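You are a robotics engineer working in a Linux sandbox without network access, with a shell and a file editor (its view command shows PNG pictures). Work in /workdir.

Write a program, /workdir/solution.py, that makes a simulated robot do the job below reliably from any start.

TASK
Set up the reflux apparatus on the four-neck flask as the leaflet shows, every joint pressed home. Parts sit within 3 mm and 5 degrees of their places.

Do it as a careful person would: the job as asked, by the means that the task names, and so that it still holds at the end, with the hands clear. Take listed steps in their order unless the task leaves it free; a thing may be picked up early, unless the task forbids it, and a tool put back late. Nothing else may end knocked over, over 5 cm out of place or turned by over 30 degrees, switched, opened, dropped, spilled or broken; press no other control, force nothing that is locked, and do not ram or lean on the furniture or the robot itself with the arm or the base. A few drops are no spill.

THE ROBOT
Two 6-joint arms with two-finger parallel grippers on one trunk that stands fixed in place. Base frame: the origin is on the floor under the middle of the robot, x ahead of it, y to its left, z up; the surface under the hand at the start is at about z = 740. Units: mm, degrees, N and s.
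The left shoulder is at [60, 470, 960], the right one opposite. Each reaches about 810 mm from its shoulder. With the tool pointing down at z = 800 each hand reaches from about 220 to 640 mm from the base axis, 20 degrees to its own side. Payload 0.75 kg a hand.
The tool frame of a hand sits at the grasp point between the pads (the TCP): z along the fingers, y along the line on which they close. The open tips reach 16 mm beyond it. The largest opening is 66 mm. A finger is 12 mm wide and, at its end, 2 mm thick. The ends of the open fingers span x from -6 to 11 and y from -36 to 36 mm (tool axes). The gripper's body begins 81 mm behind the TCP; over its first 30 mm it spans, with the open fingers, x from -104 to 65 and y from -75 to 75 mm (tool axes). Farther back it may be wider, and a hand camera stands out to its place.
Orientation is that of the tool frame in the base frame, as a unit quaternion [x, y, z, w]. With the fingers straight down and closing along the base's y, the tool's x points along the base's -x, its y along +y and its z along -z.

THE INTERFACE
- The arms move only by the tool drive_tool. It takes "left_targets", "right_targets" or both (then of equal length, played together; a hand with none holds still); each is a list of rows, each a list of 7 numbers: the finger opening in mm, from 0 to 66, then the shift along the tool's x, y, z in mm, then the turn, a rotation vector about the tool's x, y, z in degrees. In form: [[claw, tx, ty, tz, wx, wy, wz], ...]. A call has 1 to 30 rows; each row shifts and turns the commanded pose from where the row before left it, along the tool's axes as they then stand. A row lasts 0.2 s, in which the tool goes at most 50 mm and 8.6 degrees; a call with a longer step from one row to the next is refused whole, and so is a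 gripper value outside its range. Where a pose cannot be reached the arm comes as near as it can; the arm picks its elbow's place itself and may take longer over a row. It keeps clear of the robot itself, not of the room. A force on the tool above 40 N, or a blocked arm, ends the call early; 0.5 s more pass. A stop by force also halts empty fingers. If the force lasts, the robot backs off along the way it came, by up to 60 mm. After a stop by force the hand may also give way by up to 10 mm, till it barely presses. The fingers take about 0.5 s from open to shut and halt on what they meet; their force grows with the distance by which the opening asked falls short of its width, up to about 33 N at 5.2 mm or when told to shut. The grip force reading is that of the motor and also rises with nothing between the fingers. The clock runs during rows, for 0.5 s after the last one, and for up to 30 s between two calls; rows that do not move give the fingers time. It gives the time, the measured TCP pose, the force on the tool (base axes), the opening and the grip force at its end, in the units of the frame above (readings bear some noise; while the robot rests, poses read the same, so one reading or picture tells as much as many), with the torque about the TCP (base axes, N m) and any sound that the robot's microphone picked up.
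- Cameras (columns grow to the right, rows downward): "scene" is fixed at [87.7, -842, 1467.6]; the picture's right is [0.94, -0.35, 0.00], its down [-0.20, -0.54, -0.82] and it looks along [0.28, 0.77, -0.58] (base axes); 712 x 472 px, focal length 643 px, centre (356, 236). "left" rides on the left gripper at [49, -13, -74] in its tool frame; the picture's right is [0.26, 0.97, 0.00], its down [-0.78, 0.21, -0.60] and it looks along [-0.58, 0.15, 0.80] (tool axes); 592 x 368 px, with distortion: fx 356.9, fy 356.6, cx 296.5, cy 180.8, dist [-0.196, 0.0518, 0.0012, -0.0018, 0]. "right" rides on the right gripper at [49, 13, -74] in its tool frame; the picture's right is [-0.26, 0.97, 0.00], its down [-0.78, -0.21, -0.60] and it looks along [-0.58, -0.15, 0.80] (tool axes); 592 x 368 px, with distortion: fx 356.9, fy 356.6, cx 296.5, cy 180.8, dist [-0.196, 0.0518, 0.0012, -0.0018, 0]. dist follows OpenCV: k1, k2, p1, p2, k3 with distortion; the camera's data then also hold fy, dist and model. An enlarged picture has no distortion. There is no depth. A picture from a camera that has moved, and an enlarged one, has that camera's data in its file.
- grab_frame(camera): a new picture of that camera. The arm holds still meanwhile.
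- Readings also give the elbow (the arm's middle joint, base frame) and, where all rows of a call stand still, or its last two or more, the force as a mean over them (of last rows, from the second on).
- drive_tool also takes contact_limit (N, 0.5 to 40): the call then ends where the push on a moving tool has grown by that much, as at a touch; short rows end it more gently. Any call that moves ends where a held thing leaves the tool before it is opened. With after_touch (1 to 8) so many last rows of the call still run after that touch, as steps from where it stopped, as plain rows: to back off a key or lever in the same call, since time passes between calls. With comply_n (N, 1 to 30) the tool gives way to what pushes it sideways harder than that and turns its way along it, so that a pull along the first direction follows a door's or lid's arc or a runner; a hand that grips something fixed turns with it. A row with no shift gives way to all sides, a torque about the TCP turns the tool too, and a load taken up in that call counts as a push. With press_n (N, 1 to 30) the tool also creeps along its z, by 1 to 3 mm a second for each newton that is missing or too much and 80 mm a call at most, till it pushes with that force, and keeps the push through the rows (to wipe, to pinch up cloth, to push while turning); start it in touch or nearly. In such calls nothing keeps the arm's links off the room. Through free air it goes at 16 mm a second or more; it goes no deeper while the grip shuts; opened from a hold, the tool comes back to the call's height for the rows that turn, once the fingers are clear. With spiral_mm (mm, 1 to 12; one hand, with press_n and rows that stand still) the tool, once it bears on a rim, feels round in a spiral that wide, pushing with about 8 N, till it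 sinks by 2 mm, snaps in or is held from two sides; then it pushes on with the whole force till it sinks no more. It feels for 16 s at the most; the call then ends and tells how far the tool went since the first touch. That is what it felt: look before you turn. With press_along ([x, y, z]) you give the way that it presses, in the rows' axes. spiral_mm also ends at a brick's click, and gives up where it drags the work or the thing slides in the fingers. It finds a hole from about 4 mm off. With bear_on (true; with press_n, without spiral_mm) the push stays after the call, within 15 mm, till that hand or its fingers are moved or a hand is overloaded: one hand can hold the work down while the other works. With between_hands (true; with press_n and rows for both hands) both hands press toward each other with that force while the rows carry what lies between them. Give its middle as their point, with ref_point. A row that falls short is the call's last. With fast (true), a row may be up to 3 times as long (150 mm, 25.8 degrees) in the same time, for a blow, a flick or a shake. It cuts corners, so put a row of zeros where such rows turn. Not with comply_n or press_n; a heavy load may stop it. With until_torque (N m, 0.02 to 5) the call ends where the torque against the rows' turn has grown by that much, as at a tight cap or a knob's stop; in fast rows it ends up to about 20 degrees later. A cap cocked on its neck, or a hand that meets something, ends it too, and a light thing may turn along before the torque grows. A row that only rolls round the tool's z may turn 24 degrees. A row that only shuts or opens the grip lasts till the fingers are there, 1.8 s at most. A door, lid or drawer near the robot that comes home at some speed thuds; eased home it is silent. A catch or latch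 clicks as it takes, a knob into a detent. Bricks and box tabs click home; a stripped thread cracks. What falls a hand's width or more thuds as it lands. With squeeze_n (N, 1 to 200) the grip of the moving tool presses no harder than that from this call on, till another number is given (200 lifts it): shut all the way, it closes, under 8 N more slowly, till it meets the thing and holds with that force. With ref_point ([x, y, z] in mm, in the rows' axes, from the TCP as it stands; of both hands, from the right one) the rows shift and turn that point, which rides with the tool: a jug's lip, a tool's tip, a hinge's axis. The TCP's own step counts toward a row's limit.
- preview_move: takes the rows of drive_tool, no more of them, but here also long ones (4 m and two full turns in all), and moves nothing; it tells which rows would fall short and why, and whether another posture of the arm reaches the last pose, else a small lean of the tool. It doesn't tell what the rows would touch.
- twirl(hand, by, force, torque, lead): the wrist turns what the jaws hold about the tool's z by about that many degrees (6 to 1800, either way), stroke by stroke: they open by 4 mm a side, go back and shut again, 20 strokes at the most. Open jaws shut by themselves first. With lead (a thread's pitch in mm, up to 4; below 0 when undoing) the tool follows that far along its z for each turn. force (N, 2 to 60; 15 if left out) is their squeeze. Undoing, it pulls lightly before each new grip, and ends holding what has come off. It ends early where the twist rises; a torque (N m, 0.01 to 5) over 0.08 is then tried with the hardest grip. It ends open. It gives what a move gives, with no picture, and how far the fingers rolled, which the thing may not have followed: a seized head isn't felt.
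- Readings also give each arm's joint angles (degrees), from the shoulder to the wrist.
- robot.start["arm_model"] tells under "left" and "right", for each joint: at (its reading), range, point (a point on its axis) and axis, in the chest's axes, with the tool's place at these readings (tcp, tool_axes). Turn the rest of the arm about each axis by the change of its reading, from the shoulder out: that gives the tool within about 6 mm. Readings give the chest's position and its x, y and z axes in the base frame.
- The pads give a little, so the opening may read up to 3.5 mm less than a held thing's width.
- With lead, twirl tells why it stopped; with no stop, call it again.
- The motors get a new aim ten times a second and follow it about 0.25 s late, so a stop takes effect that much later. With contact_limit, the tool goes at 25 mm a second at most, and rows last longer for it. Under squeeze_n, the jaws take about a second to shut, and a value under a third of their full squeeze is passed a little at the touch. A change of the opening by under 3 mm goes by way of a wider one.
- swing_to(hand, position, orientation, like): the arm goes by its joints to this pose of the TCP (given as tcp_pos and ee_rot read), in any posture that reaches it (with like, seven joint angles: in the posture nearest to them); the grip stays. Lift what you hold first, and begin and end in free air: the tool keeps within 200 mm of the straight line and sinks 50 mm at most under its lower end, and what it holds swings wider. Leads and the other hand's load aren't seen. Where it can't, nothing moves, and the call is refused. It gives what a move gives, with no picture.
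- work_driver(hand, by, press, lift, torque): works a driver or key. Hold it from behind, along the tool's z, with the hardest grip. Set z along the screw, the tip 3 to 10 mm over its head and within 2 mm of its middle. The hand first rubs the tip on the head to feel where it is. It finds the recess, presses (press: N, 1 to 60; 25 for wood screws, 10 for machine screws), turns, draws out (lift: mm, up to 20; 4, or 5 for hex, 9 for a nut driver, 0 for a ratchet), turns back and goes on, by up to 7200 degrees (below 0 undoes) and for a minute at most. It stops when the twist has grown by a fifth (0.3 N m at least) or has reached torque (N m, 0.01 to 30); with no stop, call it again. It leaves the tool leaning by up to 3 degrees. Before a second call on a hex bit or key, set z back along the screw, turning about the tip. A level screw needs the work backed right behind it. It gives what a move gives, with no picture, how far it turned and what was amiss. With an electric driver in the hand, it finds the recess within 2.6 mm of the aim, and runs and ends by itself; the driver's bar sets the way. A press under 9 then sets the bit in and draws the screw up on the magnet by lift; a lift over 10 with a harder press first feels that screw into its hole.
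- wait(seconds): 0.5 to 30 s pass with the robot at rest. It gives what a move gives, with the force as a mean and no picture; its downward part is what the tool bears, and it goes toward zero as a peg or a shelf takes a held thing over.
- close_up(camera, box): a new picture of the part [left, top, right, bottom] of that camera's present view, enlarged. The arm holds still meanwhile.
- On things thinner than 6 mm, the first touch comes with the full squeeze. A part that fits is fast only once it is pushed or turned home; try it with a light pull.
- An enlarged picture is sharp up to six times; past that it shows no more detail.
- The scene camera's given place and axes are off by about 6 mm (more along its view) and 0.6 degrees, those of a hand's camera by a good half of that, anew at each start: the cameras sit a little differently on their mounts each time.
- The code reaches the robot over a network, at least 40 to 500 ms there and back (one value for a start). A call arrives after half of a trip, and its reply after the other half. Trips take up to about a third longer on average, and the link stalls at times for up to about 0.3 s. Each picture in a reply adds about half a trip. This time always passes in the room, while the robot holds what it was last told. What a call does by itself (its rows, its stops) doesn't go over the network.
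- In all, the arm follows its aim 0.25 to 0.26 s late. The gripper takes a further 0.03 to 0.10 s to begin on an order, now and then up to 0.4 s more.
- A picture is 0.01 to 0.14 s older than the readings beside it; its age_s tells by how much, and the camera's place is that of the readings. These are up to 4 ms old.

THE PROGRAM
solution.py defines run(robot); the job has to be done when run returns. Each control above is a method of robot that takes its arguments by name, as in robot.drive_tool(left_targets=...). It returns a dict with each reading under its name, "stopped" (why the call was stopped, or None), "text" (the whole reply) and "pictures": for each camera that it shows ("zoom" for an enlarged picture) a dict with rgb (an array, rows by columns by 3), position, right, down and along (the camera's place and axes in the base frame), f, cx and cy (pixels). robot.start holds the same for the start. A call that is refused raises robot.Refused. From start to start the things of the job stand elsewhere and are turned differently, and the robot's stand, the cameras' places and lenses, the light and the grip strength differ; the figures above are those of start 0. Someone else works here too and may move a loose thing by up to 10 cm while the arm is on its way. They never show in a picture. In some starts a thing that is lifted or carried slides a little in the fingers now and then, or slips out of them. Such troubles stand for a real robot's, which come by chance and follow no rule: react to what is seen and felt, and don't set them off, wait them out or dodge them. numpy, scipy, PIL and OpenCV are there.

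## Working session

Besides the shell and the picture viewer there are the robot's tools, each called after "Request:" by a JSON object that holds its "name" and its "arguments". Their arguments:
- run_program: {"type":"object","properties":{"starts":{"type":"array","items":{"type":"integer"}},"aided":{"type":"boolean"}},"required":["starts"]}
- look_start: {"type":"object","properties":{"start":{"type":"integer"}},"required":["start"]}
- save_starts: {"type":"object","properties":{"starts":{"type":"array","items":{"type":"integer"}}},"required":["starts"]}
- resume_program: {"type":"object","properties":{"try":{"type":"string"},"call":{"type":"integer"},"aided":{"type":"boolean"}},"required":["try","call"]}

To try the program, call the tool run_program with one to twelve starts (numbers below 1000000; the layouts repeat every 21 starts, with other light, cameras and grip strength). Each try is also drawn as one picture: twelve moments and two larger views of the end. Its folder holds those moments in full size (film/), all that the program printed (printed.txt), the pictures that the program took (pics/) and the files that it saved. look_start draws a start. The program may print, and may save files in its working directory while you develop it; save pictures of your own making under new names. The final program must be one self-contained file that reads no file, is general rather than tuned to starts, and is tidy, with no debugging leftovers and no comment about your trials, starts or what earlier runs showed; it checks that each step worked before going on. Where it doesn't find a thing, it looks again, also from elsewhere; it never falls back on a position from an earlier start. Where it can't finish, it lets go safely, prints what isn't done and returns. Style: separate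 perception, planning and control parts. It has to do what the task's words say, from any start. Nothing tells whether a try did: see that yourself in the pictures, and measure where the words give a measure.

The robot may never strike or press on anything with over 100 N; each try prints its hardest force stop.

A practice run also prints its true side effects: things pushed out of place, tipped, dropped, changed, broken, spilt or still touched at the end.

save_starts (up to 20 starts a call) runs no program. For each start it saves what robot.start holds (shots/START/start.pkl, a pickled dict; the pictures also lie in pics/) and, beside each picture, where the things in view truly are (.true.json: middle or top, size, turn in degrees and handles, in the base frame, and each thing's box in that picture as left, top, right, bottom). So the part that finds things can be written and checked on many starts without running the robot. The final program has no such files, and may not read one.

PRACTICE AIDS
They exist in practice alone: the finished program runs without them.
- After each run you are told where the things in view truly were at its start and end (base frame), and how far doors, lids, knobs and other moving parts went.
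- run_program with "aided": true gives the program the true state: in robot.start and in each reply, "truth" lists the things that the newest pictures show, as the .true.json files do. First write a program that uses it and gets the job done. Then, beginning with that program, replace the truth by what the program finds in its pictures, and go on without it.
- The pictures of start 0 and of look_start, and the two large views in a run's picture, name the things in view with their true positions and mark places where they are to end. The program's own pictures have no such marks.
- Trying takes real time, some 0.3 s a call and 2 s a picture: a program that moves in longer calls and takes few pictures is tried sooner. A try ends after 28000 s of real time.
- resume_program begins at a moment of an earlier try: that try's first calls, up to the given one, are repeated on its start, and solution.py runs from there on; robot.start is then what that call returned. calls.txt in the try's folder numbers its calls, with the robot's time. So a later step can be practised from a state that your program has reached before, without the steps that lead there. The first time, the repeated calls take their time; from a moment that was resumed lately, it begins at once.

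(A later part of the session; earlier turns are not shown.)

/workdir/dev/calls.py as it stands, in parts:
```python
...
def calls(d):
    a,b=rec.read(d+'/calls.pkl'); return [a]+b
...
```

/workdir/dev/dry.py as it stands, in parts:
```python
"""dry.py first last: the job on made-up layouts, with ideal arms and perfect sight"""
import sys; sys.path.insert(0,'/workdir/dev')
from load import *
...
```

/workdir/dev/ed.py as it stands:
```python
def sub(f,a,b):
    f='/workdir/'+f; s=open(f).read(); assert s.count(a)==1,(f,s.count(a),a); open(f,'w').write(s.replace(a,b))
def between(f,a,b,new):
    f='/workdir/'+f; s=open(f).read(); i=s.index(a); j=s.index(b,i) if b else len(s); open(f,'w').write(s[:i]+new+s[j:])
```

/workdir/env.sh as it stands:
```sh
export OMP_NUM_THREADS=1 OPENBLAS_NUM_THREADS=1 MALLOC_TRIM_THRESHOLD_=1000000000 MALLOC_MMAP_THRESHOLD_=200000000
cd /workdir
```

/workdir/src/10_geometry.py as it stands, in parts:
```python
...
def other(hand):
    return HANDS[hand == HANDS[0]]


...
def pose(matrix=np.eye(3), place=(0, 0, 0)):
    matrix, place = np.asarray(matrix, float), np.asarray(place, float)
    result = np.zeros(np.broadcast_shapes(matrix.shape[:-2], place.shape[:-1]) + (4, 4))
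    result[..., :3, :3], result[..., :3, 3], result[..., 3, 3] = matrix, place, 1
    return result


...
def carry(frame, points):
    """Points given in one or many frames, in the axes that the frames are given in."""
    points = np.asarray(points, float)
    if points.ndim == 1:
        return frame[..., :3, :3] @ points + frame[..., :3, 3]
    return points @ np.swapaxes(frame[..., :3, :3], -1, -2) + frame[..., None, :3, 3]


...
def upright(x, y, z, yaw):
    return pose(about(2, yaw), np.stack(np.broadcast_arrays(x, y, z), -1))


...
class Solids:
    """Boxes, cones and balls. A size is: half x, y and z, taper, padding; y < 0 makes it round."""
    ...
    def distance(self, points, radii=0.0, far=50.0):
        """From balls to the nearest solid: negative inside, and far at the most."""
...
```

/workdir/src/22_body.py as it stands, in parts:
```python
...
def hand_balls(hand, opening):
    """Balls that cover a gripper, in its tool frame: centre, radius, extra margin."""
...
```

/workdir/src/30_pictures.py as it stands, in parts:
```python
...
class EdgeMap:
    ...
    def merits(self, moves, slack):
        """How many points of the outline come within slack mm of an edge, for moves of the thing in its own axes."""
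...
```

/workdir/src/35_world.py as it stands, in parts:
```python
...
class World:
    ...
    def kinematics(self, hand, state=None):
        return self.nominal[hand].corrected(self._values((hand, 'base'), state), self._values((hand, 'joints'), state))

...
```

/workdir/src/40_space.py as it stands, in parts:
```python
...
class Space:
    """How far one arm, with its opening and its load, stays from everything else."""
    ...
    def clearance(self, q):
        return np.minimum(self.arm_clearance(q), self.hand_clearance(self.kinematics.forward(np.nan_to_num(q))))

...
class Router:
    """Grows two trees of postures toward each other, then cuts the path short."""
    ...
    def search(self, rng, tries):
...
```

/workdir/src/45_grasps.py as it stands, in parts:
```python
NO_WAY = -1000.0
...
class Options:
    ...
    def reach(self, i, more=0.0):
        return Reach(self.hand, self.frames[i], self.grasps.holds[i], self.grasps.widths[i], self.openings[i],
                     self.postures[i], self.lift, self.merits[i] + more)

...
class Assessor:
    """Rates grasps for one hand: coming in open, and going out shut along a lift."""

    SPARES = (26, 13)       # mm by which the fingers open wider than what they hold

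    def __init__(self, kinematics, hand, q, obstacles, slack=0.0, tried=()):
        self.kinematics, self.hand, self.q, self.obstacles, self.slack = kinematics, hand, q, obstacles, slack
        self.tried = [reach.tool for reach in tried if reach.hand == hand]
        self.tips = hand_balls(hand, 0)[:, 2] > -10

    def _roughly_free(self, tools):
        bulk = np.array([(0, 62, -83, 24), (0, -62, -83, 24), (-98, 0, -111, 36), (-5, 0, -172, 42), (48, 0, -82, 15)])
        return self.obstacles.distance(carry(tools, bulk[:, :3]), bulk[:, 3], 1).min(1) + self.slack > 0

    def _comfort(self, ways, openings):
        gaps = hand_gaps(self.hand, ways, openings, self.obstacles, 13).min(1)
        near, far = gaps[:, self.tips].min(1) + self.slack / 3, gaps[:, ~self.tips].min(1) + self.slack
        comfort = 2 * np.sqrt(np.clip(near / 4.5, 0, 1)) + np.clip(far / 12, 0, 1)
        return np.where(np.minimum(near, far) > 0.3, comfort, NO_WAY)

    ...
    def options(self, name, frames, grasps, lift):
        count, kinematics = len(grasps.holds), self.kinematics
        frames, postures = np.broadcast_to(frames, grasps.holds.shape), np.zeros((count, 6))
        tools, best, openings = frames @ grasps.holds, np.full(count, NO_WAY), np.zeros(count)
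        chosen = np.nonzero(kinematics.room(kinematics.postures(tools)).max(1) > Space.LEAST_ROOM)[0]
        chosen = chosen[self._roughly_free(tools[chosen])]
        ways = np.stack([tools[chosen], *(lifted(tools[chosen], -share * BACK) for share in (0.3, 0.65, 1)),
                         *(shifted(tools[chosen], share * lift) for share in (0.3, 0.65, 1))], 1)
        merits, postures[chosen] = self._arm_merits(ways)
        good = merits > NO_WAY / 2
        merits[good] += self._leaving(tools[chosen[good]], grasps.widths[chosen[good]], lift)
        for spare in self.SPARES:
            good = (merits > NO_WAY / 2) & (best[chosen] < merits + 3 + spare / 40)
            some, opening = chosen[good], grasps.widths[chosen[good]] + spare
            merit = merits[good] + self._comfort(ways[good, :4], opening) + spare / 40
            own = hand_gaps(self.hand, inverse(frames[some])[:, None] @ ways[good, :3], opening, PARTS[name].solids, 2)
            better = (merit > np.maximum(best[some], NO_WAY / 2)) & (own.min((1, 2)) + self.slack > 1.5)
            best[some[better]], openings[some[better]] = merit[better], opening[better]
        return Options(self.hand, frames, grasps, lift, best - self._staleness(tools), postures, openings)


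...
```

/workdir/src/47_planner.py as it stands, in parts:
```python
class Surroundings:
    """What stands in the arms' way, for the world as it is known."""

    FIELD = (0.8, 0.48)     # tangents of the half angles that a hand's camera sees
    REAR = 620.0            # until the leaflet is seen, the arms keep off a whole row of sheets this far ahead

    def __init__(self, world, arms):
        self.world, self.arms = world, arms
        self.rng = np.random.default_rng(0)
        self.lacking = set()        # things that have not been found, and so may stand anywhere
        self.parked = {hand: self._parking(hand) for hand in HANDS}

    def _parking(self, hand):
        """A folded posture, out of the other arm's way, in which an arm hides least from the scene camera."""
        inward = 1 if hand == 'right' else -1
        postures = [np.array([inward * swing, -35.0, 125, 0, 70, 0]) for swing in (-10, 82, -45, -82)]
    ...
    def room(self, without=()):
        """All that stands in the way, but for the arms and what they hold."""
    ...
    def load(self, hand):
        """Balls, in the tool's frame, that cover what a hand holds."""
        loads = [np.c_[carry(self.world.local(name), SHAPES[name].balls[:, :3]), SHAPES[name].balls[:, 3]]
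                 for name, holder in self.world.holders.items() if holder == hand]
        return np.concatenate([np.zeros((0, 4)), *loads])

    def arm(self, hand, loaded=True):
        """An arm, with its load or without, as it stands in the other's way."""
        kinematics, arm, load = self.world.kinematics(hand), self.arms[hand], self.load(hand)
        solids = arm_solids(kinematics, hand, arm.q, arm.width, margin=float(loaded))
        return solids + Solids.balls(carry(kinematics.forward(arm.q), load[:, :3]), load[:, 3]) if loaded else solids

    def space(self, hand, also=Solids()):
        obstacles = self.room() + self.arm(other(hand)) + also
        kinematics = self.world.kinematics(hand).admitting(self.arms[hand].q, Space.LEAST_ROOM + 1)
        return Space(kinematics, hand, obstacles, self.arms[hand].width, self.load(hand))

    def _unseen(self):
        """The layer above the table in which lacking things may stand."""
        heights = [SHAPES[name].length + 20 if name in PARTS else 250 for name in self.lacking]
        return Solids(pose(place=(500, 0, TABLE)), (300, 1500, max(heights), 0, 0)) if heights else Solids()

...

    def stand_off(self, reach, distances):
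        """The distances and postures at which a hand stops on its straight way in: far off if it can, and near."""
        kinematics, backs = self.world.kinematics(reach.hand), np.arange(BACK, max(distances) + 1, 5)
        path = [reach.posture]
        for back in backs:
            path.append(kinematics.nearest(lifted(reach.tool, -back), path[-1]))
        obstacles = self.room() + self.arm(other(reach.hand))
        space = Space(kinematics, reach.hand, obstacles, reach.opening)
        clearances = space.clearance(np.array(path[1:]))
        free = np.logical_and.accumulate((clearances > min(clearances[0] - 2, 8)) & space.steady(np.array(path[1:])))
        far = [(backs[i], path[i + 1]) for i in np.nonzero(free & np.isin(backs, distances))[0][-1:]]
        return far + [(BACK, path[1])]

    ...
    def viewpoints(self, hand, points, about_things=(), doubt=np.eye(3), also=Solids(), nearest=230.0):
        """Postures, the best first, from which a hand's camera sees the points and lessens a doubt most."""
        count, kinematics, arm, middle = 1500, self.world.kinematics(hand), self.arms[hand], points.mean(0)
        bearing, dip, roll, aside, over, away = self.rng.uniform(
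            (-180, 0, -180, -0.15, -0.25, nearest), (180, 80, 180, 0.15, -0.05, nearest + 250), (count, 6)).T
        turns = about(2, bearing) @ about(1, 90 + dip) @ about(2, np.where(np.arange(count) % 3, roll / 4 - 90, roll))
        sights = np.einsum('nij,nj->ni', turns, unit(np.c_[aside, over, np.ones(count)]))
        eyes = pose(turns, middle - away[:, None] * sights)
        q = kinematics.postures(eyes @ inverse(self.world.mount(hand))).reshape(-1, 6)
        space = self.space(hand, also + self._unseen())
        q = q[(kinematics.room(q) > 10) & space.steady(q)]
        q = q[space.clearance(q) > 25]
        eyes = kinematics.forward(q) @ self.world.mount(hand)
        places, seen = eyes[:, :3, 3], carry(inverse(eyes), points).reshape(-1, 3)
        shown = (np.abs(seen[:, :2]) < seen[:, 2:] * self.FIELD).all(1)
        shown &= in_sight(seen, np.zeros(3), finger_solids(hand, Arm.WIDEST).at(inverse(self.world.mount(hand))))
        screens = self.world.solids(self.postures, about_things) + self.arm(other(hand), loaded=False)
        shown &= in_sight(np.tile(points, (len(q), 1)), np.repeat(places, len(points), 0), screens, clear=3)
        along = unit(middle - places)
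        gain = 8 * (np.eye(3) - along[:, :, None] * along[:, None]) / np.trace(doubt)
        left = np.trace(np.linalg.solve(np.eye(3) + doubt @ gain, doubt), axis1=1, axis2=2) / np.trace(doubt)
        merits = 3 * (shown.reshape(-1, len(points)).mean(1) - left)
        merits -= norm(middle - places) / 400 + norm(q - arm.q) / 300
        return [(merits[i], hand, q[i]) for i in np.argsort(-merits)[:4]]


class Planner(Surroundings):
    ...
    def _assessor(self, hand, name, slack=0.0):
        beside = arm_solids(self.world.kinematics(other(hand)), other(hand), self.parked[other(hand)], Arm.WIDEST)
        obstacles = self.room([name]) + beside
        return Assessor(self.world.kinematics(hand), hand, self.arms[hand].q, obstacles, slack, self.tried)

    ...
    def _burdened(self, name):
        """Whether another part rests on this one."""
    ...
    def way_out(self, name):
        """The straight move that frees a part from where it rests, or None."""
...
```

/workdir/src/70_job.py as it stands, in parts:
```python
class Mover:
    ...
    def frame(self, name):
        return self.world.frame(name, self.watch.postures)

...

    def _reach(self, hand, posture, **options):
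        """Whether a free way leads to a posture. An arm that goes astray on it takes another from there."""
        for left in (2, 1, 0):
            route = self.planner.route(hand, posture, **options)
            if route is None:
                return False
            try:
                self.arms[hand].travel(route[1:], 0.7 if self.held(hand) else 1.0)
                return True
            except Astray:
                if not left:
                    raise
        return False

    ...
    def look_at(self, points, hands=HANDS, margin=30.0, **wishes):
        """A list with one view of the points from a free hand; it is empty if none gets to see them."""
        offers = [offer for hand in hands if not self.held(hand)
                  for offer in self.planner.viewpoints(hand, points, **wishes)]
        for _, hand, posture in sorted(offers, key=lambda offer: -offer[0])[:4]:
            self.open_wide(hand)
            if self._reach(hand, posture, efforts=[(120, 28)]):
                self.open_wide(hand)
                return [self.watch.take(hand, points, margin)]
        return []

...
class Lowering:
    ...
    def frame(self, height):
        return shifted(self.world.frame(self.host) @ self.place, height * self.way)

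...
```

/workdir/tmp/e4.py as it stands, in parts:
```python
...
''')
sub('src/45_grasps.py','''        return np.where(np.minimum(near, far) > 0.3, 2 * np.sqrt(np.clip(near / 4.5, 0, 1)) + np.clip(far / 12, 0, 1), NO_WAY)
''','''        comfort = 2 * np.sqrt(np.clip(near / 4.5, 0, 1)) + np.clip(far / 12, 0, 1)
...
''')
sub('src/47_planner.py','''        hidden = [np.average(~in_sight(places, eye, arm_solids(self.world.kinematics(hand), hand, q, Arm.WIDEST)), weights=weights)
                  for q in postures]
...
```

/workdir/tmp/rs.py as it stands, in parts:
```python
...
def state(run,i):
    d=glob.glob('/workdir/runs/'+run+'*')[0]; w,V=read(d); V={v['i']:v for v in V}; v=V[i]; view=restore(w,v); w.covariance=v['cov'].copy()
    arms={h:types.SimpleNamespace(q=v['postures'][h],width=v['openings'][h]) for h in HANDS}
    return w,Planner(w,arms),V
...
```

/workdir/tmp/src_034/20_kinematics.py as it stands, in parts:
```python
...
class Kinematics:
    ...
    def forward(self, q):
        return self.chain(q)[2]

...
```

```bash
cd /workdir; . ./env.sh; sed -n '141,$p' src/70_job.py
```

```text
class Handler(Mover):
    """Picks parts up, passes them from hand to hand and puts them in their places, by eye and by feel."""

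    STAND_OFF = (130.0, 100.0, 75.0)
    NUDGED = (2, 2, 1, 1.5, 1.5, 2)                 # what may have happened to a part that stands loose
    STIRRED = (5, 5, 4, 7, 7, 7)
    GRIPPED = (1.5, 0.5, 1.5, 0.7, 2.5, 0.7)        # to a part as the fingers close, in the tool's axes
    SLID = [(1.5, 0.2, 1.5, 0.2, 1.5, 0.2), (6, 1, 6, 1, 10, 1)]
    ROLLED = (0, 0, 0, 0, 0, 3)                     # in its own axes
    RELEASED = (1, 1, 1.5, 1, 1, 3)

    def __init__(self, robot):
        super().__init__(robot)
        self.unmoved = set()    # things that were doubted since the last grasp, but were found in their places

    def _pivot(self, name):
        """The tool's axes, at the point of a part's axis that lies between the pads."""
        hold = inverse(self.world.local(name))
        return pose(hold[:3, :3], carry(hold, PADS)[2] * UP)

    def _track(self, name, views, spreads, pivot, least=0.0):
        """Follows a thing into new views, allowing for ever larger moves; tells whether they show it."""
        before = best = self.world.estimate
        fidelity = 0.0
        for spread in spreads:
            self.world.estimate = before
            self.world.loosen(name, spread, pivot)
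            self.world.loosen(name, self.ROLLED)
            self.watch.absorb(views, name)
            evidence = self.watch.evidence(name, views)
            if evidence.confirms and evidence.fidelity > max(fidelity + 0.03, least):
                best, fidelity = self.world.estimate, evidence.fidelity
            if fidelity > 0.76:
                break
        self.world.estimate = best
        return fidelity > 0

    def check_table(self, views, trusted=()):
        """Finds again those loose things that the views leave in doubt; tells whether there were any."""
        doubted = {name: self.watch.marks_of(name) for name in self.world.anchors
                   if name not in ('stand', 'leaflet', *self.world.seated, *trusted)
                   and not self.world.holders[name] and self.watch.evidence(name, views).denies}
        if doubted:
            self.find(list(doubted), views)
        self.unmoved |= {name for name, marks in doubted.items()
                         if name in self.world.anchors and norm(self.watch.marks_of(name) - marks).max() < 8}
        return bool(doubted)

    def _sight(self, name, hand):
        """Makes sure from a hand's camera, and from the scene's if need be, that a part is where it was."""
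        pivot, views = pose(place=PARTS[name].middle * UP), []
        for camera, spreads, least in ((hand, [self.NUDGED], 0.66), ('scene', [self.NUDGED, self.STIRRED], 0.55)):
            views.append(self.watch.take(camera, self.watch.marks_of(name), 60))
            if self._track(name, views, spreads, pivot, least):
                return views
        if not self.world.holders[name]:
            self.find([name], views + self.watch.overview())
        raise Setback(f'the {name} was not where it had been')

    def _approach(self, name, reach):
        """Brings an open hand up to a part by sight, and stops short of it."""
        hand, arm = reach.hand, self.arms[reach.hand]
        if not self.held(other(hand)):
            self.park(other(hand))
        self.open_wide(hand)
        stops = self.planner.stand_off(reach, self.STAND_OFF)
        if self.planner.space(hand).clearance(stops[0][1]) < 8:
            arm.grip(reach.opening)
        self.go(hand, stops[0][1])
        if arm.claw != reach.opening:
            arm.grip(reach.opening)
        for i, (back, _) in enumerate(stops):
            if i:
                self.line(hand, lifted(self.frame(name) @ reach.hold, -back))
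            views = self._sight(name, hand)
            step = gap(reach.tool, self.frame(name) @ reach.hold)
            if not self.world.holders[name]:
                if self.check_table(views, self.unmoved) or norm(step[:3]) > 6 or norm(step[3:]) > 5:
                    raise Setback(f'things near the {name} may have moved')
        self.unmoved = set()

    def _grasp(self, name, reach):
        hand, arm = reach.hand, self.arms[reach.hand]
        self._approach(name, reach)
        tool = self.frame(name) @ reach.hold
        try:
            self.line(hand, lifted(tool, -8), pace=8)
            arm.edge(self.world.kinematics(hand), lifted(tool, -3), PADS)
            arm.settle(self.world.kinematics(hand), tool, PADS)
            local = inverse(self.tool(hand)) @ self.frame(name)
            arm.grip(0)
            if not -4.5 < arm.width - reach.width < 2.5:
                raise Setback(f'the fingers closed to {arm.width:.0f} mm, not on the {name}')
        except Setback:
            self._withdraw(hand, reach.opening)
            raise
        self.world.put(name, centred(local), (0.2, 0.2, 0.2, 0.1, 0.1, 5), hand)
        self.world.loosen(name, self.GRIPPED, self._pivot(name))

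    def _withdraw(self, hand, opening):
        self.arms[hand].relax()
        self.arms[hand].grip(opening)
        self.line(hand, lifted(self.tool(hand), -BACK), pace=8)

    def _let_go(self, name, reach):
        self.world.put(name, self.frame(name), self.RELEASED)
        self._withdraw(reach.hand, reach.opening)

    def check_hold(self, name, near=()):
        """Finds how a part sits in the fingers, and how it stands to some points nearby."""
        hand = self.world.holders[name]
        if self.arms[hand].empty:
            raise Setback(f'the {name} slipped from the fingers')
        points = np.r_[self.watch.marks_of(name), np.reshape(near, (-1, 3))]
        views = [self.watch.take(hand), self.watch.take('scene', points)]
        for looks in range(3):
            if looks:
                views += self.look_at(points, about_things=[name], doubt=self._unknown_side(points.mean(0), views))
            if self._track(name, views, self.SLID, self._pivot(name)):
                return views
        for frame in Search(self.world, views).candidates(name, 3.0):
            if norm(carry(inverse(frame), self.tool(hand)[:3, 3])[:2]) < 25:
                self.world.put(name, inverse(self.tool(hand)) @ frame, Watch.FOUND[True], hand)
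                self.world.fit(name, views)
                break
        raise Setback(f'the {name} has shifted in the fingers')

    def pick(self, name, reach):
        self._grasp(name, reach)
        self.line(reach.hand, shifted(self.tool(reach.hand), reach.lift), pace=6, free=False)
        self.body.popped = False
        self.check_hold(name)

    def press(self, name, reach):
        """Takes hold of a part that stands loose in its socket, and presses it home."""
        self._grasp(name, reach)
        try:
            Lowering(self, name, reach).press()
        finally:
            self._let_go(name, reach)

    def hand_over(self, name, gift, take):
        self.park(take.hand)
        self.go(gift.hand, gift.posture)
        self.check_hold(name)
        self._grasp(name, take)
        self._withdraw(gift.hand, gift.opening)
        self.check_hold(name)

    def put(self, name, reach, home):
        """Lowers a part into a place and lets go of it; one that goes home is pressed until it snaps."""
        hand, lowering = reach.hand, Lowering(self, name, reach)
        self.park(other(hand))
        self.go(hand, self.world.kinematics(hand).nearest(lowering.tool(lowering.top), reach.posture))
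        self._take_aim(name, reach, lowering)
        self.body.snapped = False
        try:
            lowering.descend()
            if home:
                lowering.press()
            else:
                lowering.set_down()
        finally:
            if self.arms[hand].empty or self.body.snapped or lowering.offset()[0] < 10:
                self._let_go(name, reach)
            else:
                self.line(hand, lowering.tool(lowering.top), pace=6, free=False)

    def _take_aim(self, name, reach, lowering):
        """Looks at a held part and at its place until it is sure how the one lies to the other."""
        mouth, before = lowering.frame(lowering.depth)[:3, 3], self.world.estimate
        views, swept = self.check_hold(name, mouth), self.planner.sweep(reach)
        for enough in (0.05, 0.4, np.inf):
            doubt, fresh = lowering.doubt(), []
            if np.trace(doubt) > enough:
                points = np.r_[[mouth + 3 * lowering.way], carry(self.frame(name), np.outer((0, 15, 30), UP))]
                doubt += 1.5 * np.trace(doubt) * np.outer(lowering.way, lowering.way)
                fresh = self.look_at(points, margin=50, about_things=[name], doubt=doubt, also=swept)
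            elif reach.host == SEATS[name][0]:
                fresh = self.look_at_facing(name, swept)
            if fresh:
                views, self.world.estimate = views + fresh, before
                if not self._track(name, views, self.SLID, self._pivot(name)):
                    raise Setback(f'the views of the {name} do not agree')
        if not self.planner.still_fits(name, reach):
            raise Setback(f'the {name} sits otherwise in the fingers than it did')


def centred(local):
    """A part's frame in the tool's axes, once the pads have pressed its axis into their middle."""
    axis = local[:3, 2]
    between = local[:3, 3] + axis * ((PADS - local[:3, 3]) @ axis)
    turn = rotation(np.degrees(np.cross(axis, unit(axis * (1, 0, 1)))))
    return pose(turn @ local[:3, :3], between * (1, 0, 1) + turn @ (local[:3, 3] - between))


class Lowering:
    """The way of a held part down into a place. Heights are mm above where it is to end."""

    RIM = np.array([12, 7, 4, 1.5, -1, -3, -5.5, -8])   # mm above the mouth at which the tip is steered
    LAG = 6.5                                           # mm by which the tip may trail before it counts as caught
    PRESS = 9.0                                         # mm by which the command may go beyond the seat

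    def __init__(self, mover, name, reach):
        self.mover, self.world, self.name, self.hand, self.host = mover, mover.world, name, reach.hand, reach.host
        self.place = inverse(self.world.frame(reach.host)) @ reach.frame
        self.way, self.top = unit(reach.lift), norm(reach.lift)
        self.depth = self.top - HOVER

    def frame(self, height):
        return shifted(self.world.frame(self.host) @ self.place, height * self.way)

    def tool(self, height):
        return self.frame(height) @ inverse(self.world.local(self.name))

    def offset(self):
        """The tip's height, and how far it lies aside."""
        offset = self.mover.frame(self.name)[:3, 3] - self.frame(0)[:3, 3]
        return offset @ self.way, norm(offset - self.way * (offset @ self.way))

    def doubt(self):
        """The covariance of how far the tip lies aside from the mouth."""
        mouth = carry(inverse(self.world.frame(self.host)), self.frame(self.depth)[:3, 3])
        postures, across = self.mover.watch.postures, np.eye(3) - np.outer(self.way, self.way)
        return self.world.doubt(lambda states: (self.world.frame(self.name, postures, states)[:, :3, 3]
                                                - carry(self.world.frame(self.host, state=states), mouth)) @ across)

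    def _step(self, height):
        """Sends the tip to a height, and tells by how much it trails."""
        arm, kinematics, free = self.mover.arms[self.hand], self.world.kinematics(self.hand), height > self.depth + 1
        if self.offset()[0] - height > 12 or norm(gap(self.mover.tool(self.hand), self.tool(height))[3:]) > 3:
            arm.line(kinematics, self.tool(height), pace=6, free=free)
        else:
            arm.edge(kinematics, self.tool(height), self.world.local(self.name)[:3, 3], free)
        if arm.empty:
            raise Setback(f'the {self.name} slipped from the fingers')
        return self.offset()[0] - height

    def descend(self):
        entry = self.depth + self.RIM
        further = np.linspace(entry[-1], 4, int(entry[-1] / (7 if self.depth < 60 else 11)) + 2)[1:]
        for height in (*entry, *further):
            if height >= 4 and not self.mover.body.snapped and self._step(height) > self.LAG:
                raise Setback(f'the {self.name} caught on its way in')

    def set_down(self):
        for height in (1.5, 0, -1.5):
            if self._step(height) > 2:
                return

    def press(self):
        for height in np.arange(1.5, -self.PRESS - 1, -1.5):
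            if not self.mover.body.snapped:
                self._step(height)
        if not self.mover.body.snapped:
            raise Setback(f'the {self.name} did not snap home')


class Job(Handler):
    """Takes the leaflet's steps in their order, and goes over again what did not work."""

    PATIENCE = 40       # moves without a part coming home
    ASKEW = 3.5         # degrees by which barbs and handle may point off their way

    def __init__(self, robot):
        super().__init__(robot)
        self.aside, self.reviewed = None, {}    # the part to set aside, and the places for which that was decided
        self.origin, self.misses = pose(), 0    # where the held part came from, and how often its hold has failed
        self.passes, self.presses = 0, 0
        self.turned = []                        # the parts that were taken out again to be turned

    @property
    def todo(self):
        return [name for name in SEATS if name not in self.world.seated]

    def faced(self, name):
        return name in FACINGS and self.passes < 3

    def _missing(self, name, views):
        """Whether a seated part is not to be seen in its place, from afar or from near."""
        if not self.watch.evidence(name, views).refutes:
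            return False
        return self.watch.evidence(name, self.look_at(self.watch.marks_of(name), about_things=[name])).refutes

    def _askew(self, name):
        """Whether a seated part faces too far off the way that it should."""
        for _ in range(2):
            if views := self.look_at_facing(name):
                self.watch.absorb(views)
        return name in FACINGS and abs(self.planner.turn_off_seat(name)) > self.ASKEW

    def _reopen(self, name, reason='may have come loose'):
        print(f'The {name} {reason}.')
        self.world.put(name, self.frame(name), self.NUDGED)

    def _look_over(self):
        """Brings the places of all things up to date, and ticks off a part that is heard and seen to be home."""
        views, due = self.overview(), self.todo[0]
        for name in self.todo:
            self.world.loosen(name, np.array(self.NUDGED) / 3, pose(place=PARTS[name].middle * UP))
        self.watch.absorb(views)
        if self.body.snapped and self.planner.in_socket(due):
            self.world.fasten(due, self.planner.snapped_frame(due))
            self.body.snapped, self.passes, self.presses, self.planner.tried = False, 0, 0, []
        for name in [name for name in SEATS if name in self.world.seated and self._missing(name, views)]:
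            self._reopen(name)
        if due in self.world.seated and self.turned.count(due) < 3 and self._askew(due):
            self._reopen(due, 'faces the wrong way')
            self.turned, self.presses = self.turned + [due], -1
        if due in self.world.seated:
            print(f'The {due} is home.')
        self.check_table(views)
        return views

    def _next_part(self):
        places = {name: self.watch.marks_of(name)[:2] for name in self.todo}
        if any(name not in self.reviewed or norm(places[name] - self.reviewed[name]).max() > 8 for name in places):
            self.aside, self.reviewed = self.planner.in_the_way(self.todo), places
        return self.aside or self.todo[0]

    def fetch(self):
        """Picks up the next part, or one that has to be set aside first."""
        views = self._look_over()
        if not self.todo:
            return
        name = self._next_part()
        reach = self.planner.picking(name, self.faced(name), not self.aside)
        if reach is None:
            self.reviewed = {}
            self.find([name, *(second for second in FURNITURE if second not in self.world.anchors)], views)
            raise Setback(f'no hand gets at the {name}')
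        self.origin, self.misses = reach.frame, 0
        self.planner.tried.append(reach)
        if name == self.todo[0] and self.planner.in_socket(name):
            self.presses += 1
            if self.presses % 3:
                return self.press(name, reach)
        return self.pick(name, reach)

    def deliver(self, name):
        """Brings a held part home, or a step nearer to it."""
        faced, homeward = self.faced(name), name != self.aside and name == self.todo[0]
        reach = homeward and self.misses < 3 and self.planner.seating(name, faced)
        if reach:
            self.misses += 1
            self.planner.tried.append(reach)
            return self.put(name, reach, home=True)
        self.passes, self.misses = self.passes + homeward, 0
        pair = homeward and self.planner.handover(name, faced)
        reach = None if pair and pair[1].direct else self.planner.resting(name, self.todo, faced, self.origin)
        if reach and (reach.direct or not pair):
            self.reviewed = {}
            return self.put(name, reach, home=False)
        if pair := pair or self.planner.handover(name, faced):
            return self.hand_over(name, *pair)
        raise Setback(f'there is no place to bring the {name} to')

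    def recover(self, name, hand):
        """Looks for a part that has slipped from a hand."""
        frame = self.frame(name)
        self.world.put(name, shifted(frame, (TABLE - frame[2, 3]) * UP), np.ones(6))
        self.arms[hand].grip(30)
        self.find([name], self.watch.overview())

    def advance(self):
        if 'stand' not in self.world.anchors:
            return self.survey()
        if self.body.popped and self.world.seated:
            self.body.popped, place = False, self.planner.seat(self.todo[0])[:3, 3]
            self._reopen(min(self.world.seated, key=lambda name: norm(self.watch.marks_of(name) - place).min()))
        for hand, arm in self.arms.items():
            if arm.claw == 0 and not self.held(hand):
                self._withdraw(hand, arm.width + Assessor.SPARES[1])
        for hand in HANDS:
            if name := self.held(hand):
                return self.recover(name, hand) if self.arms[hand].empty else self.deliver(name)
        if lacking := [name for name in PARTS if name not in self.world.anchors]:
            return self.find(lacking, self.watch.overview())
        return self.fetch()

    def retire(self, hand):
        """Sets down what a hand still holds, and takes the hand out of the way."""
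        name = self.held(hand)
        if name and not self.arms[hand].empty:
            reach = self.planner.resting(name, [name], False, pose())
            if reach is None:
                raise Setback(f'there is no place to set the {name} down')
            self.put(name, reach, home=False)
        self.park(hand)

    @staticmethod
    def attempt(step, *arguments):
        """Whether a step goes through."""
        try:
            step(*arguments)
        except (Setback, ValueError) as setback:
            print(f'Going over it again: {setback}.')
            return False
        return True

    def run(self):
        moves, most = 0, 0
        while self.todo and moves < self.PATIENCE:
            self.attempt(self.advance)
            moves = 0 if len(self.world.seated) > most else moves + 1
            most = max(most, len(self.world.seated))
        for hand in HANDS:
            for _ in range(4):
                if self.attempt(self.retire, hand):
                    break
        faults = [f'the {name} is not home' for name in self.todo]
        faults += [f'the {name} faces the wrong way' for name in FACINGS
                   if name in self.world.seated and abs(self.planner.turn_off_seat(name)) > 5]
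        print(f"Not done: {', '.join(faults)}." if faults else 'The apparatus is set up.')


def run(robot):
    Job(robot).run()
```

```bash
cd /workdir; . ./env.sh; rm -rf tmp/src_037; cp -r src tmp/src_037; python3 - <<'E'
import sys; sys.path.insert(0,'/workdir/dev')
from ed import *
p='src/47_planner.py'
between(p,'    def _unseen(self):','    def stand_off(','''    def unseen(self, recede=0.0):
        """Where things may stand that were not seen: lacking ones anywhere, others on the work places beside."""
        heights = [SHAPES[name].length + 20 if name in PARTS else 250 for name in self.lacking]
        solids = Solids(pose(place=(500, 0, TABLE)), (300, 1500, max(heights), 0, 0)) if heights else Solids()
        for side, (edge, height) in itertools.product((-1, 1), self.BESIDE) if 'stand' in self.world.anchors else ():
            place = self.world.frame('stand')[:3, 3] + (0, side * (edge + recede + 300), 0)
            solids += Solids(pose(place=place), (170, 300, height, 0, 0))
        return solids

    def route(self, hand, posture, efforts=((150, 28), (300, 28), (300, 18), (600, 12))):
        """Corner postures of a clear way for an arm, or None. An effort is a number of tries and a berth."""
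        ends, known = np.array([self.arms[hand].q, posture]), self.space(hand)
        spaces = (self.space(hand, self.unseen(recede)) for recede in (0, 30, 60, 100, 160))
        wary = next((space for space in spaces if space.clearance(ends).min() > -10), known)
        routers = [(Router(wary, *ends, berth), tries) for tries, berth in efforts]
        if len(efforts) > 1 and not self.lacking:
            routers.append((Router(known, *ends, efforts[-1][1]), efforts[-1][0]))
        return next(filter(None, (router.search(self.rng, tries) for router, tries in routers)), None)

''')
sub(p,"""this far ahead

""","""this far ahead
    BESIDE = ((400, 70), (500, 130))    # from how far beside the flask on the arms keep how high above the table

""")
sub(p,"        obstacles = self.room() + self.arm(other(reach.hand))\n        space = Space(kinematics, reach.hand","        obstacles = self.room() + self.arm(other(reach.hand)) + self.unseen()\n        space = Space(kinematics, reach.hand")
sub(p,"also + self._unseen()","also + self.unseen()")
sub(p,"""        obstacles = self.room([name]) + beside
        return Assessor(self.world.kinematics(hand), hand, self.arms[hand].q, obstacles, slack, self.tried)""","""        return Assessor(self.world.kinematics(hand), hand, self.arms[hand].q, self.room([name]) + beside, slack,
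                        self.tried, self.unseen())""")
p='src/45_grasps.py'
sub(p,"""    SPARES = (26, 13)       # mm by which the fingers open wider than what they hold

    def __init__(self, kinematics, hand, q, obstacles, slack=0.0, tried=()):
        self.kinematics, self.hand, self.q, self.obstacles, self.slack = kinematics, hand, q, obstacles, slack
""","""    SPARES = (26, 13)       # mm by which the fingers open wider than what they hold
    BULK = np.array([(0, 62, -83, 24), (0, -62, -83, 24), (-98, 0, -111, 36), (-5, 0, -172, 42), (48, 0, -82, 15)])

    def __init__(self, kinematics, hand, q, obstacles, slack=0.0, tried=(), unseen=Solids()):
        self.kinematics, self.hand, self.q, self.obstacles, self.slack = kinematics, hand, q, obstacles, slack
        self.unseen = unseen
""")
between(p,"    def _roughly_free(","    def _comfort(",'''    def _bulk_gaps(self, tools, solids, far):
        return solids.distance(carry(tools, self.BULK[:, :3]), self.BULK[:, 3], far).min(-1)

''')
sub(p,"        chosen = chosen[self._roughly_free(tools[chosen])]","        chosen = chosen[self._bulk_gaps(tools[chosen], self.obstacles, 1) + self.slack > 0]")
sub(p,"""        good = merits > NO_WAY / 2
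        merits[good] +=""","""        merits -= np.minimum(15 - self._bulk_gaps(ways[:, [0, 3]], self.unseen, 15).min(1), 40) / 10
        good = merits > NO_WAY / 2
        merits[good] +=""")
E
grep -n "_unseen\|_roughly" src/*.py dev/*.py tmp/*.py | cut -c1-150; cat tmp/plan.py; cat dev/dry.py | head -70
```

```text
tmp/e4.py:71:        chosen = chosen[self._roughly_free(tools[chosen])]
tmp/solution_031.py:1507:    def _roughly_free(self, tools):
tmp/solution_031.py:1533:        chosen = chosen[self._roughly_free(tools[chosen])]
tmp/solution_031.py:1615:    def _unseen(self):
tmp/solution_031.py:1622:        space, start = self.space(hand, self._unseen()), self.arms[hand].q
tmp/solution_031.py:1654:        space = self.space(hand, also + self._unseen())
import sys; sys.path.insert(0,'/workdir/dev')
from load import *
class A:
    def __init__(s,q): s.q=q; s.width=66.
def setup(d):
    import rec
    start,P=rec.read(d+'/pics.pkl'); start['pictures']={p['cam']:dict(p,rgb=rec.rgb(p)) for p in P[:3]}; D=pickle.load(open(d+'/fit.pkl','rb')); w=World(start)
    for k,F in D['poses'].items():
        if k[:4]=='leaf':
            if abs(F[1,3]-D['poses']['stand'][1,3])>200: continue
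            k='leaflet'
        w.put(k,F,[1]*6)
    arms={h:A(None) for h in HANDS}; p=Planner(w,arms)
    for h in HANDS: arms[h].q=p.parked[h]
    return w,p,arms
def desc(r):
    z=r.hold[:3,2]; a=angle_between(z,-UP)*(1 if r.hold[2,0]<0 else -1); return '%s h%.0f a%.0f m%.1f'%(r.hand[0],(r.hold[2,3]+7*z[2]),a,r.merit)
if __name__=='__main__':
  for d in sys.argv[1:]:
    w,p,arms=setup(d); t0=time.process_time(); out=[]; todo=list(SEATS); check=True
    for it in range(14):
        if not todo: break
        aside=p.in_the_way(todo) if check else None; check=bool(aside); name=aside or todo[0]
        faced=name in FACINGS; r=p.picking(name,faced,not aside); o=name[:4]+' '
        if r is None: out.append(o+'NOPICK'); w.put(name,p.seat(name),[1]*6); todo.remove(name); continue
        origin=r.frame; show=not r.direct; o+=desc(r)
        for i in range(4):
            w.put(name,inverse(r.hold),[1]*6,r.hand); arms[r.hand].q=r.posture; arms[r.hand].width=r.width-1; arms[other(r.hand)].q=p.parked[other(r.hand)]; arms[other(r.hand)].width=66
            s=None if aside else p.seating(name,faced)
            if s: o+='/%.1f'%s.merit; todo.remove(name); break
            h=None if aside else p.handover(name,faced)
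            if not(h and h[1].direct):
                s=p.resting(name,todo,faced,origin)
                if s and (s.direct or not h): o+=' REST %s %s %s %s'%(s.host,s.frame[:2,3].round(),round(s.frame[2,2]),s.direct); break
            if not h: o+=' STUCK'; break
            r=h[1]; o+=' >>'+desc(r)
        if show: out.append(o)
        if s: w.put(name,s.frame,[1]*6)
        else: break
        for h in HANDS: arms[h].q=p.parked[h]; arms[h].width=66
    print(d[-4:],round(time.process_time()-t0),todo,' | '.join(out),flush=True)
"""dry.py first last: the job on made-up layouts, with ideal arms and perfect sight"""
import sys; sys.path.insert(0,'/workdir/dev')
from load import *
import devrun,types,traceback
STARTS=sorted(glob.glob('/workdir/runs/0[23]*/views.pkl'))
def balls(n,F): return carry(F,SHAPES[n].balls[:,:3]),SHAPES[n].balls[:,3]
def layout(seed):
    r=np.random.default_rng(seed); s=np.array([r.choice([400,450,450]),r.choice(np.arange(-200,101,50)),TABLE])
    P={'stand':upright(*s,0),'leaflet':upright(*(s+(r.uniform(224,249),r.uniform(-133,-59),0)),r.uniform(-3,3))}
    def free(n,F,gap,skip=()):
        c,rad=balls(n,F)
        return c[:,0].min()>215 and all(SHAPES[m].solids.at(G).distance(c,rad).min()>gap and SHAPES[n].solids.at(F).distance(*balls(m,G)).min()>gap for m,G in P.items() if m not in skip)
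    for n,x,y in (('holder',(-57,93),(179,252)),('rack',(-62,4),(-243,-139))):
        while n not in P:
            F=upright(*(s+(r.uniform(*x),r.uniform(*y),0)),r.choice([90,-90])+r.normal()*12)
            if free(n,F,3): P[n]=F
    P['thermometer']=P['holder']@upright(0,0,16,0)
    for n in r.permutation([n for n in PARTS if n!='thermometer']):
        n=str(n); sh=PARTS[n]; mode=r.choice(list('UCBLI'),p=[.66,.12,.07,.13,.02] if sh.length<50 else [.68,.12,.07,.13,0])
        for k in range(3000):
            if k==1500: mode='U'
            xy=s+(r.uniform(-170,180),r.uniform(-315,315),0); yaw=r.uniform(0,360); skip=()
            if mode=='U': F=upright(*xy,yaw)
            elif mode=='I': F=upright(*(xy+sh.length*UP),yaw)@pose(about(0,180))
            elif mode=='B': F=upright(*(s+(r.uniform(-50,100),r.uniform(-60,60),12.05)),yaw)
            elif mode=='C': h,pl=CUPS[sh.foot][r.integers(len(CUPS[sh.foot]))]; F=P[h]@upright(*pl,yaw); skip=(h,)
            else:
                F=lifted(upright(*xy,yaw)@pose(about(1,90)@about(2,r.uniform(0,360))),-sh.middle); c,rad=balls(n,F)
                if (c[:,2]-rad).min()<TABLE-sh.balls[np.abs(sh.balls[:,1])<1,3].max()-1: continue
                F[2,3]+=TABLE+.1-(c[:,2]-rad).min()
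            if free(n,F,5,skip+('stand',)*(mode=='B')) and (mode!='B' or SHAPES['stand'].solids.at(P['stand']).distance(*balls(n,shifted(F,8*UP))).min()>4): P[n]=F; break
    return P
def describe(P):
    s=P['stand'][:3,3]; o=[]
    for n in ['holder','rack',*PARTS]:
        F=P[n]; c=carry(F,SHAPES[n].middle*UP)-s
        o.append('%s%.0f,%.0f%s'%(n[:2],c[0],c[1],'' if n in FURNITURE else ('U' if F[2,2]>.95 else 'I' if F[2,2]<-.95 else 'L')+('%d'%(F[2,3]-740) if F[2,2]>.95 and F[2,3]>745 else '')))
    return '%s %s'%(s[:2],' '.join(o))
class Dry(Job):
    def __init__(s,start,P):
        super().__init__(types.SimpleNamespace(start=start)); s.P=P; s.log=[]
        s.watch.take=lambda *a,**k:None; s.watch.absorb=lambda *a,**k:None; s.watch.evidence=lambda *a:Evidence(3,3,0,50,45)
    def survey(s):
        for n,F in s.P.items(): s.world.put(n,F,np.full(6,.3))
        for h in HANDS: s.arms[h].q=s.planner.parked[h].copy()
    def _track(s,*a,**k): return True
    def find(s,*a,**k): pass
    def _askew(s,n): return n in FACINGS and abs(s.planner.turn_off_seat(n))>3.5
    def look_at_facing(s,*a): return []
    def _unknown_side(s,*a): return np.eye(3)
    def _grasp(s,n,r):
        s.log.append('%s %s'%(n[:4],devrun.desc(r).split(' stan')[0][1:])); s.arms[r.hand].shut=r.width-1; super()._grasp(n,r)
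    def put(s,n,r,home):
        if not home: s.log.append('REST %s %s %.0f %s'%(r.host[:4],(r.frame[:2,3]-s.P['stand'][:2,3]).round(),r.frame[2,2],r.direct))
        super().put(n,r,home)
    def attempt(s,step,*a):
        try: step(*a)
        except Setback as e: s.log.append('!! %s'%e); return False
        return True
def follow(s,path,free=True):
    if not (s.kinematics.admitting(s.q,2).room(np.array(path))>.5).all(): raise Setback('the %s arm cannot reach there'%s.hand)
    s.q=np.array(path[-1])
def grip(s,o): s.claw=float(np.clip(o,0,66)); s.width=s.claw or s.shut
def press(s): s._step(0); s.mover.body.snapped=True
Arm.follow=follow; Arm.grip=grip; Arm.relax=lambda s:None; Lowering.press=press
Lowering.set_down=lambda s:s._step(0)
Lowering.doubt=lambda s:np.eye(3)*.1
MarkFinder.__init__=lambda s:None
import builtins,load
def job(seed):
```

```bash
cd /workdir; . ./env.sh; python3 - <<'E'
import sys; sys.path.insert(0,'/workdir/dev')
from ed import *
p='src/47_planner.py'
between(p,'    def route(self','    def stand_off(','''    def route(self, hand, posture, thorough=True):
        """Corner postures of a clear way for an arm, or None."""
        ends, known = np.array([self.arms[hand].q, posture]), self.space(hand)
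        spaces = (self.space(hand, self.unseen(recede)) for recede in (0, 30, 60, 100, 160))
        wary = next((space for space in spaces if space.clearance(ends).min() > -10), known)
        efforts = [(wary, 28, 130), (wary, 28, 300), (wary, 18, 300), (wary, 12, 600),
                   (wary if self.lacking else known, 12, 300)]
        routes = (Router(space, *ends, berth).search(self.rng, tries) for space, berth, tries in efforts)
        return next(filter(None, routes), None) if thorough else next(routes)

''')
p='src/70_job.py'
sub(p,"def _reach(self, hand, posture, **options):","def _reach(self, hand, posture, thorough=True):")
sub(p,"self.planner.route(hand, posture, **options)","self.planner.route(hand, posture, thorough)")
sub(p,"efforts=[(120, 28)]","thorough=False")
E
cat > tmp/cl3.py <<'E'
import sys; sys.path.insert(0,'/workdir/tmp')
from rs import *
for r in ('037_start2125','037_start2128','037_start2129','037_start2127'):
    w,p,V=state(r,16); print(w.frame('stand')[:3,3].round(),[(h,w.kinematics(h).forward(p.parked[h])[:3,3].round().tolist(),round(float(p.space(h).clearance(p.parked[h]))),round(float(p.space(h,p.unseen()).clearance(p.parked[h])))) for h in HANDS])
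w,p,V=state('037_start2125',74)
f=open('runs/037_start2125/calls.pkl','rb'); C={}
try:
    while 1: c=pickle.load(f); C[c['n']]=c
except EOFError: pass
goal=C[243]['want']['path'][-1]; K=w.kinematics('left'); B=hand_balls('left',24); L=p.load('left'); cart=Solids(upright(522,480,770,0),(24,-1,30,0,0))
def least(P):
    q=np.concatenate([a+(b-a)*np.linspace(0,1,30)[:,None] for a,b in zip(P,P[1:])]); T=K.forward(q)
    return round(float(cart.distance(carry(T,B[:,:3]),B[:,3],200).min())),round(float(cart.distance(carry(T,L[:,:3]),L[:,3],200).min()))
print('was',[least(np.r_[[C[n]['want']['q0']],C[n]['want']['path']]) for n in(241,242,243)])
for k in range(6):
    t=time.process_time(); P=p.route('left',goal); print(len(P),least(P),round(time.process_time()-t,1))
E
python3 tmp/cl3.py; ls runs | grep -c . ; ls runs/*/fit.pkl | wc -l
```

```text
[452.  50. 740.] [('left', [304.0, 515.0, 1056.0], 40, 40), ('right', [98.0, -235.0, 1049.0], 24, 24)]
[ 454. -201.  740.] [('left', [303.0, 509.0, 1052.0], 40, 40), ('right', [85.0, -221.0, 1059.0], 11, 11)]
[ 400. -151.  739.] [('left', [301.0, 515.0, 1053.0], 40, 40), ('right', [95.0, -232.0, 1053.0], 22, 22)]
[454. 100. 739.] [('left', [93.0, 227.0, 1055.0], 40, 40), ('right', [305.0, -516.0, 1055.0], 40, 40)]
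was [(74, -9), (69, -8), (200, 183)]
5 (62, 45) 1.9
6 (58, 59) 2.0
5 (60, 62) 0.7
6 (46, 38) 1.5
5 (55, 55) 1.5
6 (61, 53) 0.6
129
20
```

```bash
cd /workdir; . ./env.sh; cat > tmp/cl4.py <<'E'
import sys; sys.path.insert(0,'/workdir/tmp')
from rs import *
for i in (92,98,104):
    w,p,V=state('037_start2125',i); print(i,p._burdened('drying tube'),p.way_out('drying tube'),w.seated)
E
python3 tmp/cl4.py; sed -n '/^class Body/,/^class Arm/p' src/60_arm.py | head -70; sed -n '/def put/,/def loosen/p' src/35_world.py | head -60
```

```text
92 True None {'funnel', 'condenser', 'septum', 'adapter'}
98 True None {'funnel', 'condenser', 'septum', 'adapter'}
104 False [-0.34 -0.28 44.79] {'funnel', 'condenser', 'septum', 'adapter'}
class Body:
    """The robot with both its arms, and what it has heard."""

    def __init__(self, robot):
        self.robot = robot
        self.snapped = False    # whether the joint that is being made has snapped home
        self.popped = False     # whether a joint that was made before has come apart
        self.arms = {hand: Arm(self, hand) for hand in HANDS}

    def call(self, control, **arguments):
        try:
            reply = getattr(self.robot, control)(**arguments)
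        except self.robot.Refused as refusal:
            raise Setback(f'{control} was refused: {refusal}') from refusal
        for hand, arm in self.arms.items():
            if hand + '_tcp_pos' in reply:
                arm.read(reply)
        for heard in re.findall('^heard:(.*)', reply.get('text', ''), re.MULTILINE):
            for sound in re.findall('snap|pop', heard):
                self.popped |= sound == 'pop' and not self.snapped
                self.snapped = sound == 'snap'
        return reply


class Arm:
    def put(self, name, anchor, spread, holder=None):
        """Starts a thing's estimate afresh; the spread is in mm and degrees along its own axes."""
        self.anchors[name], self.holders[name] = anchor, holder
        self.seated.discard(name)
        self._reset(name, spread)

    def fasten(self, name, frame):
        """Makes a part that has snapped home one with the stand."""
        self.put(name, inverse(self.frame('stand')) @ frame, self.PLAY)
        self.seated.add(name)

    def loosen(self, key, spread, pivot=pose()):
```

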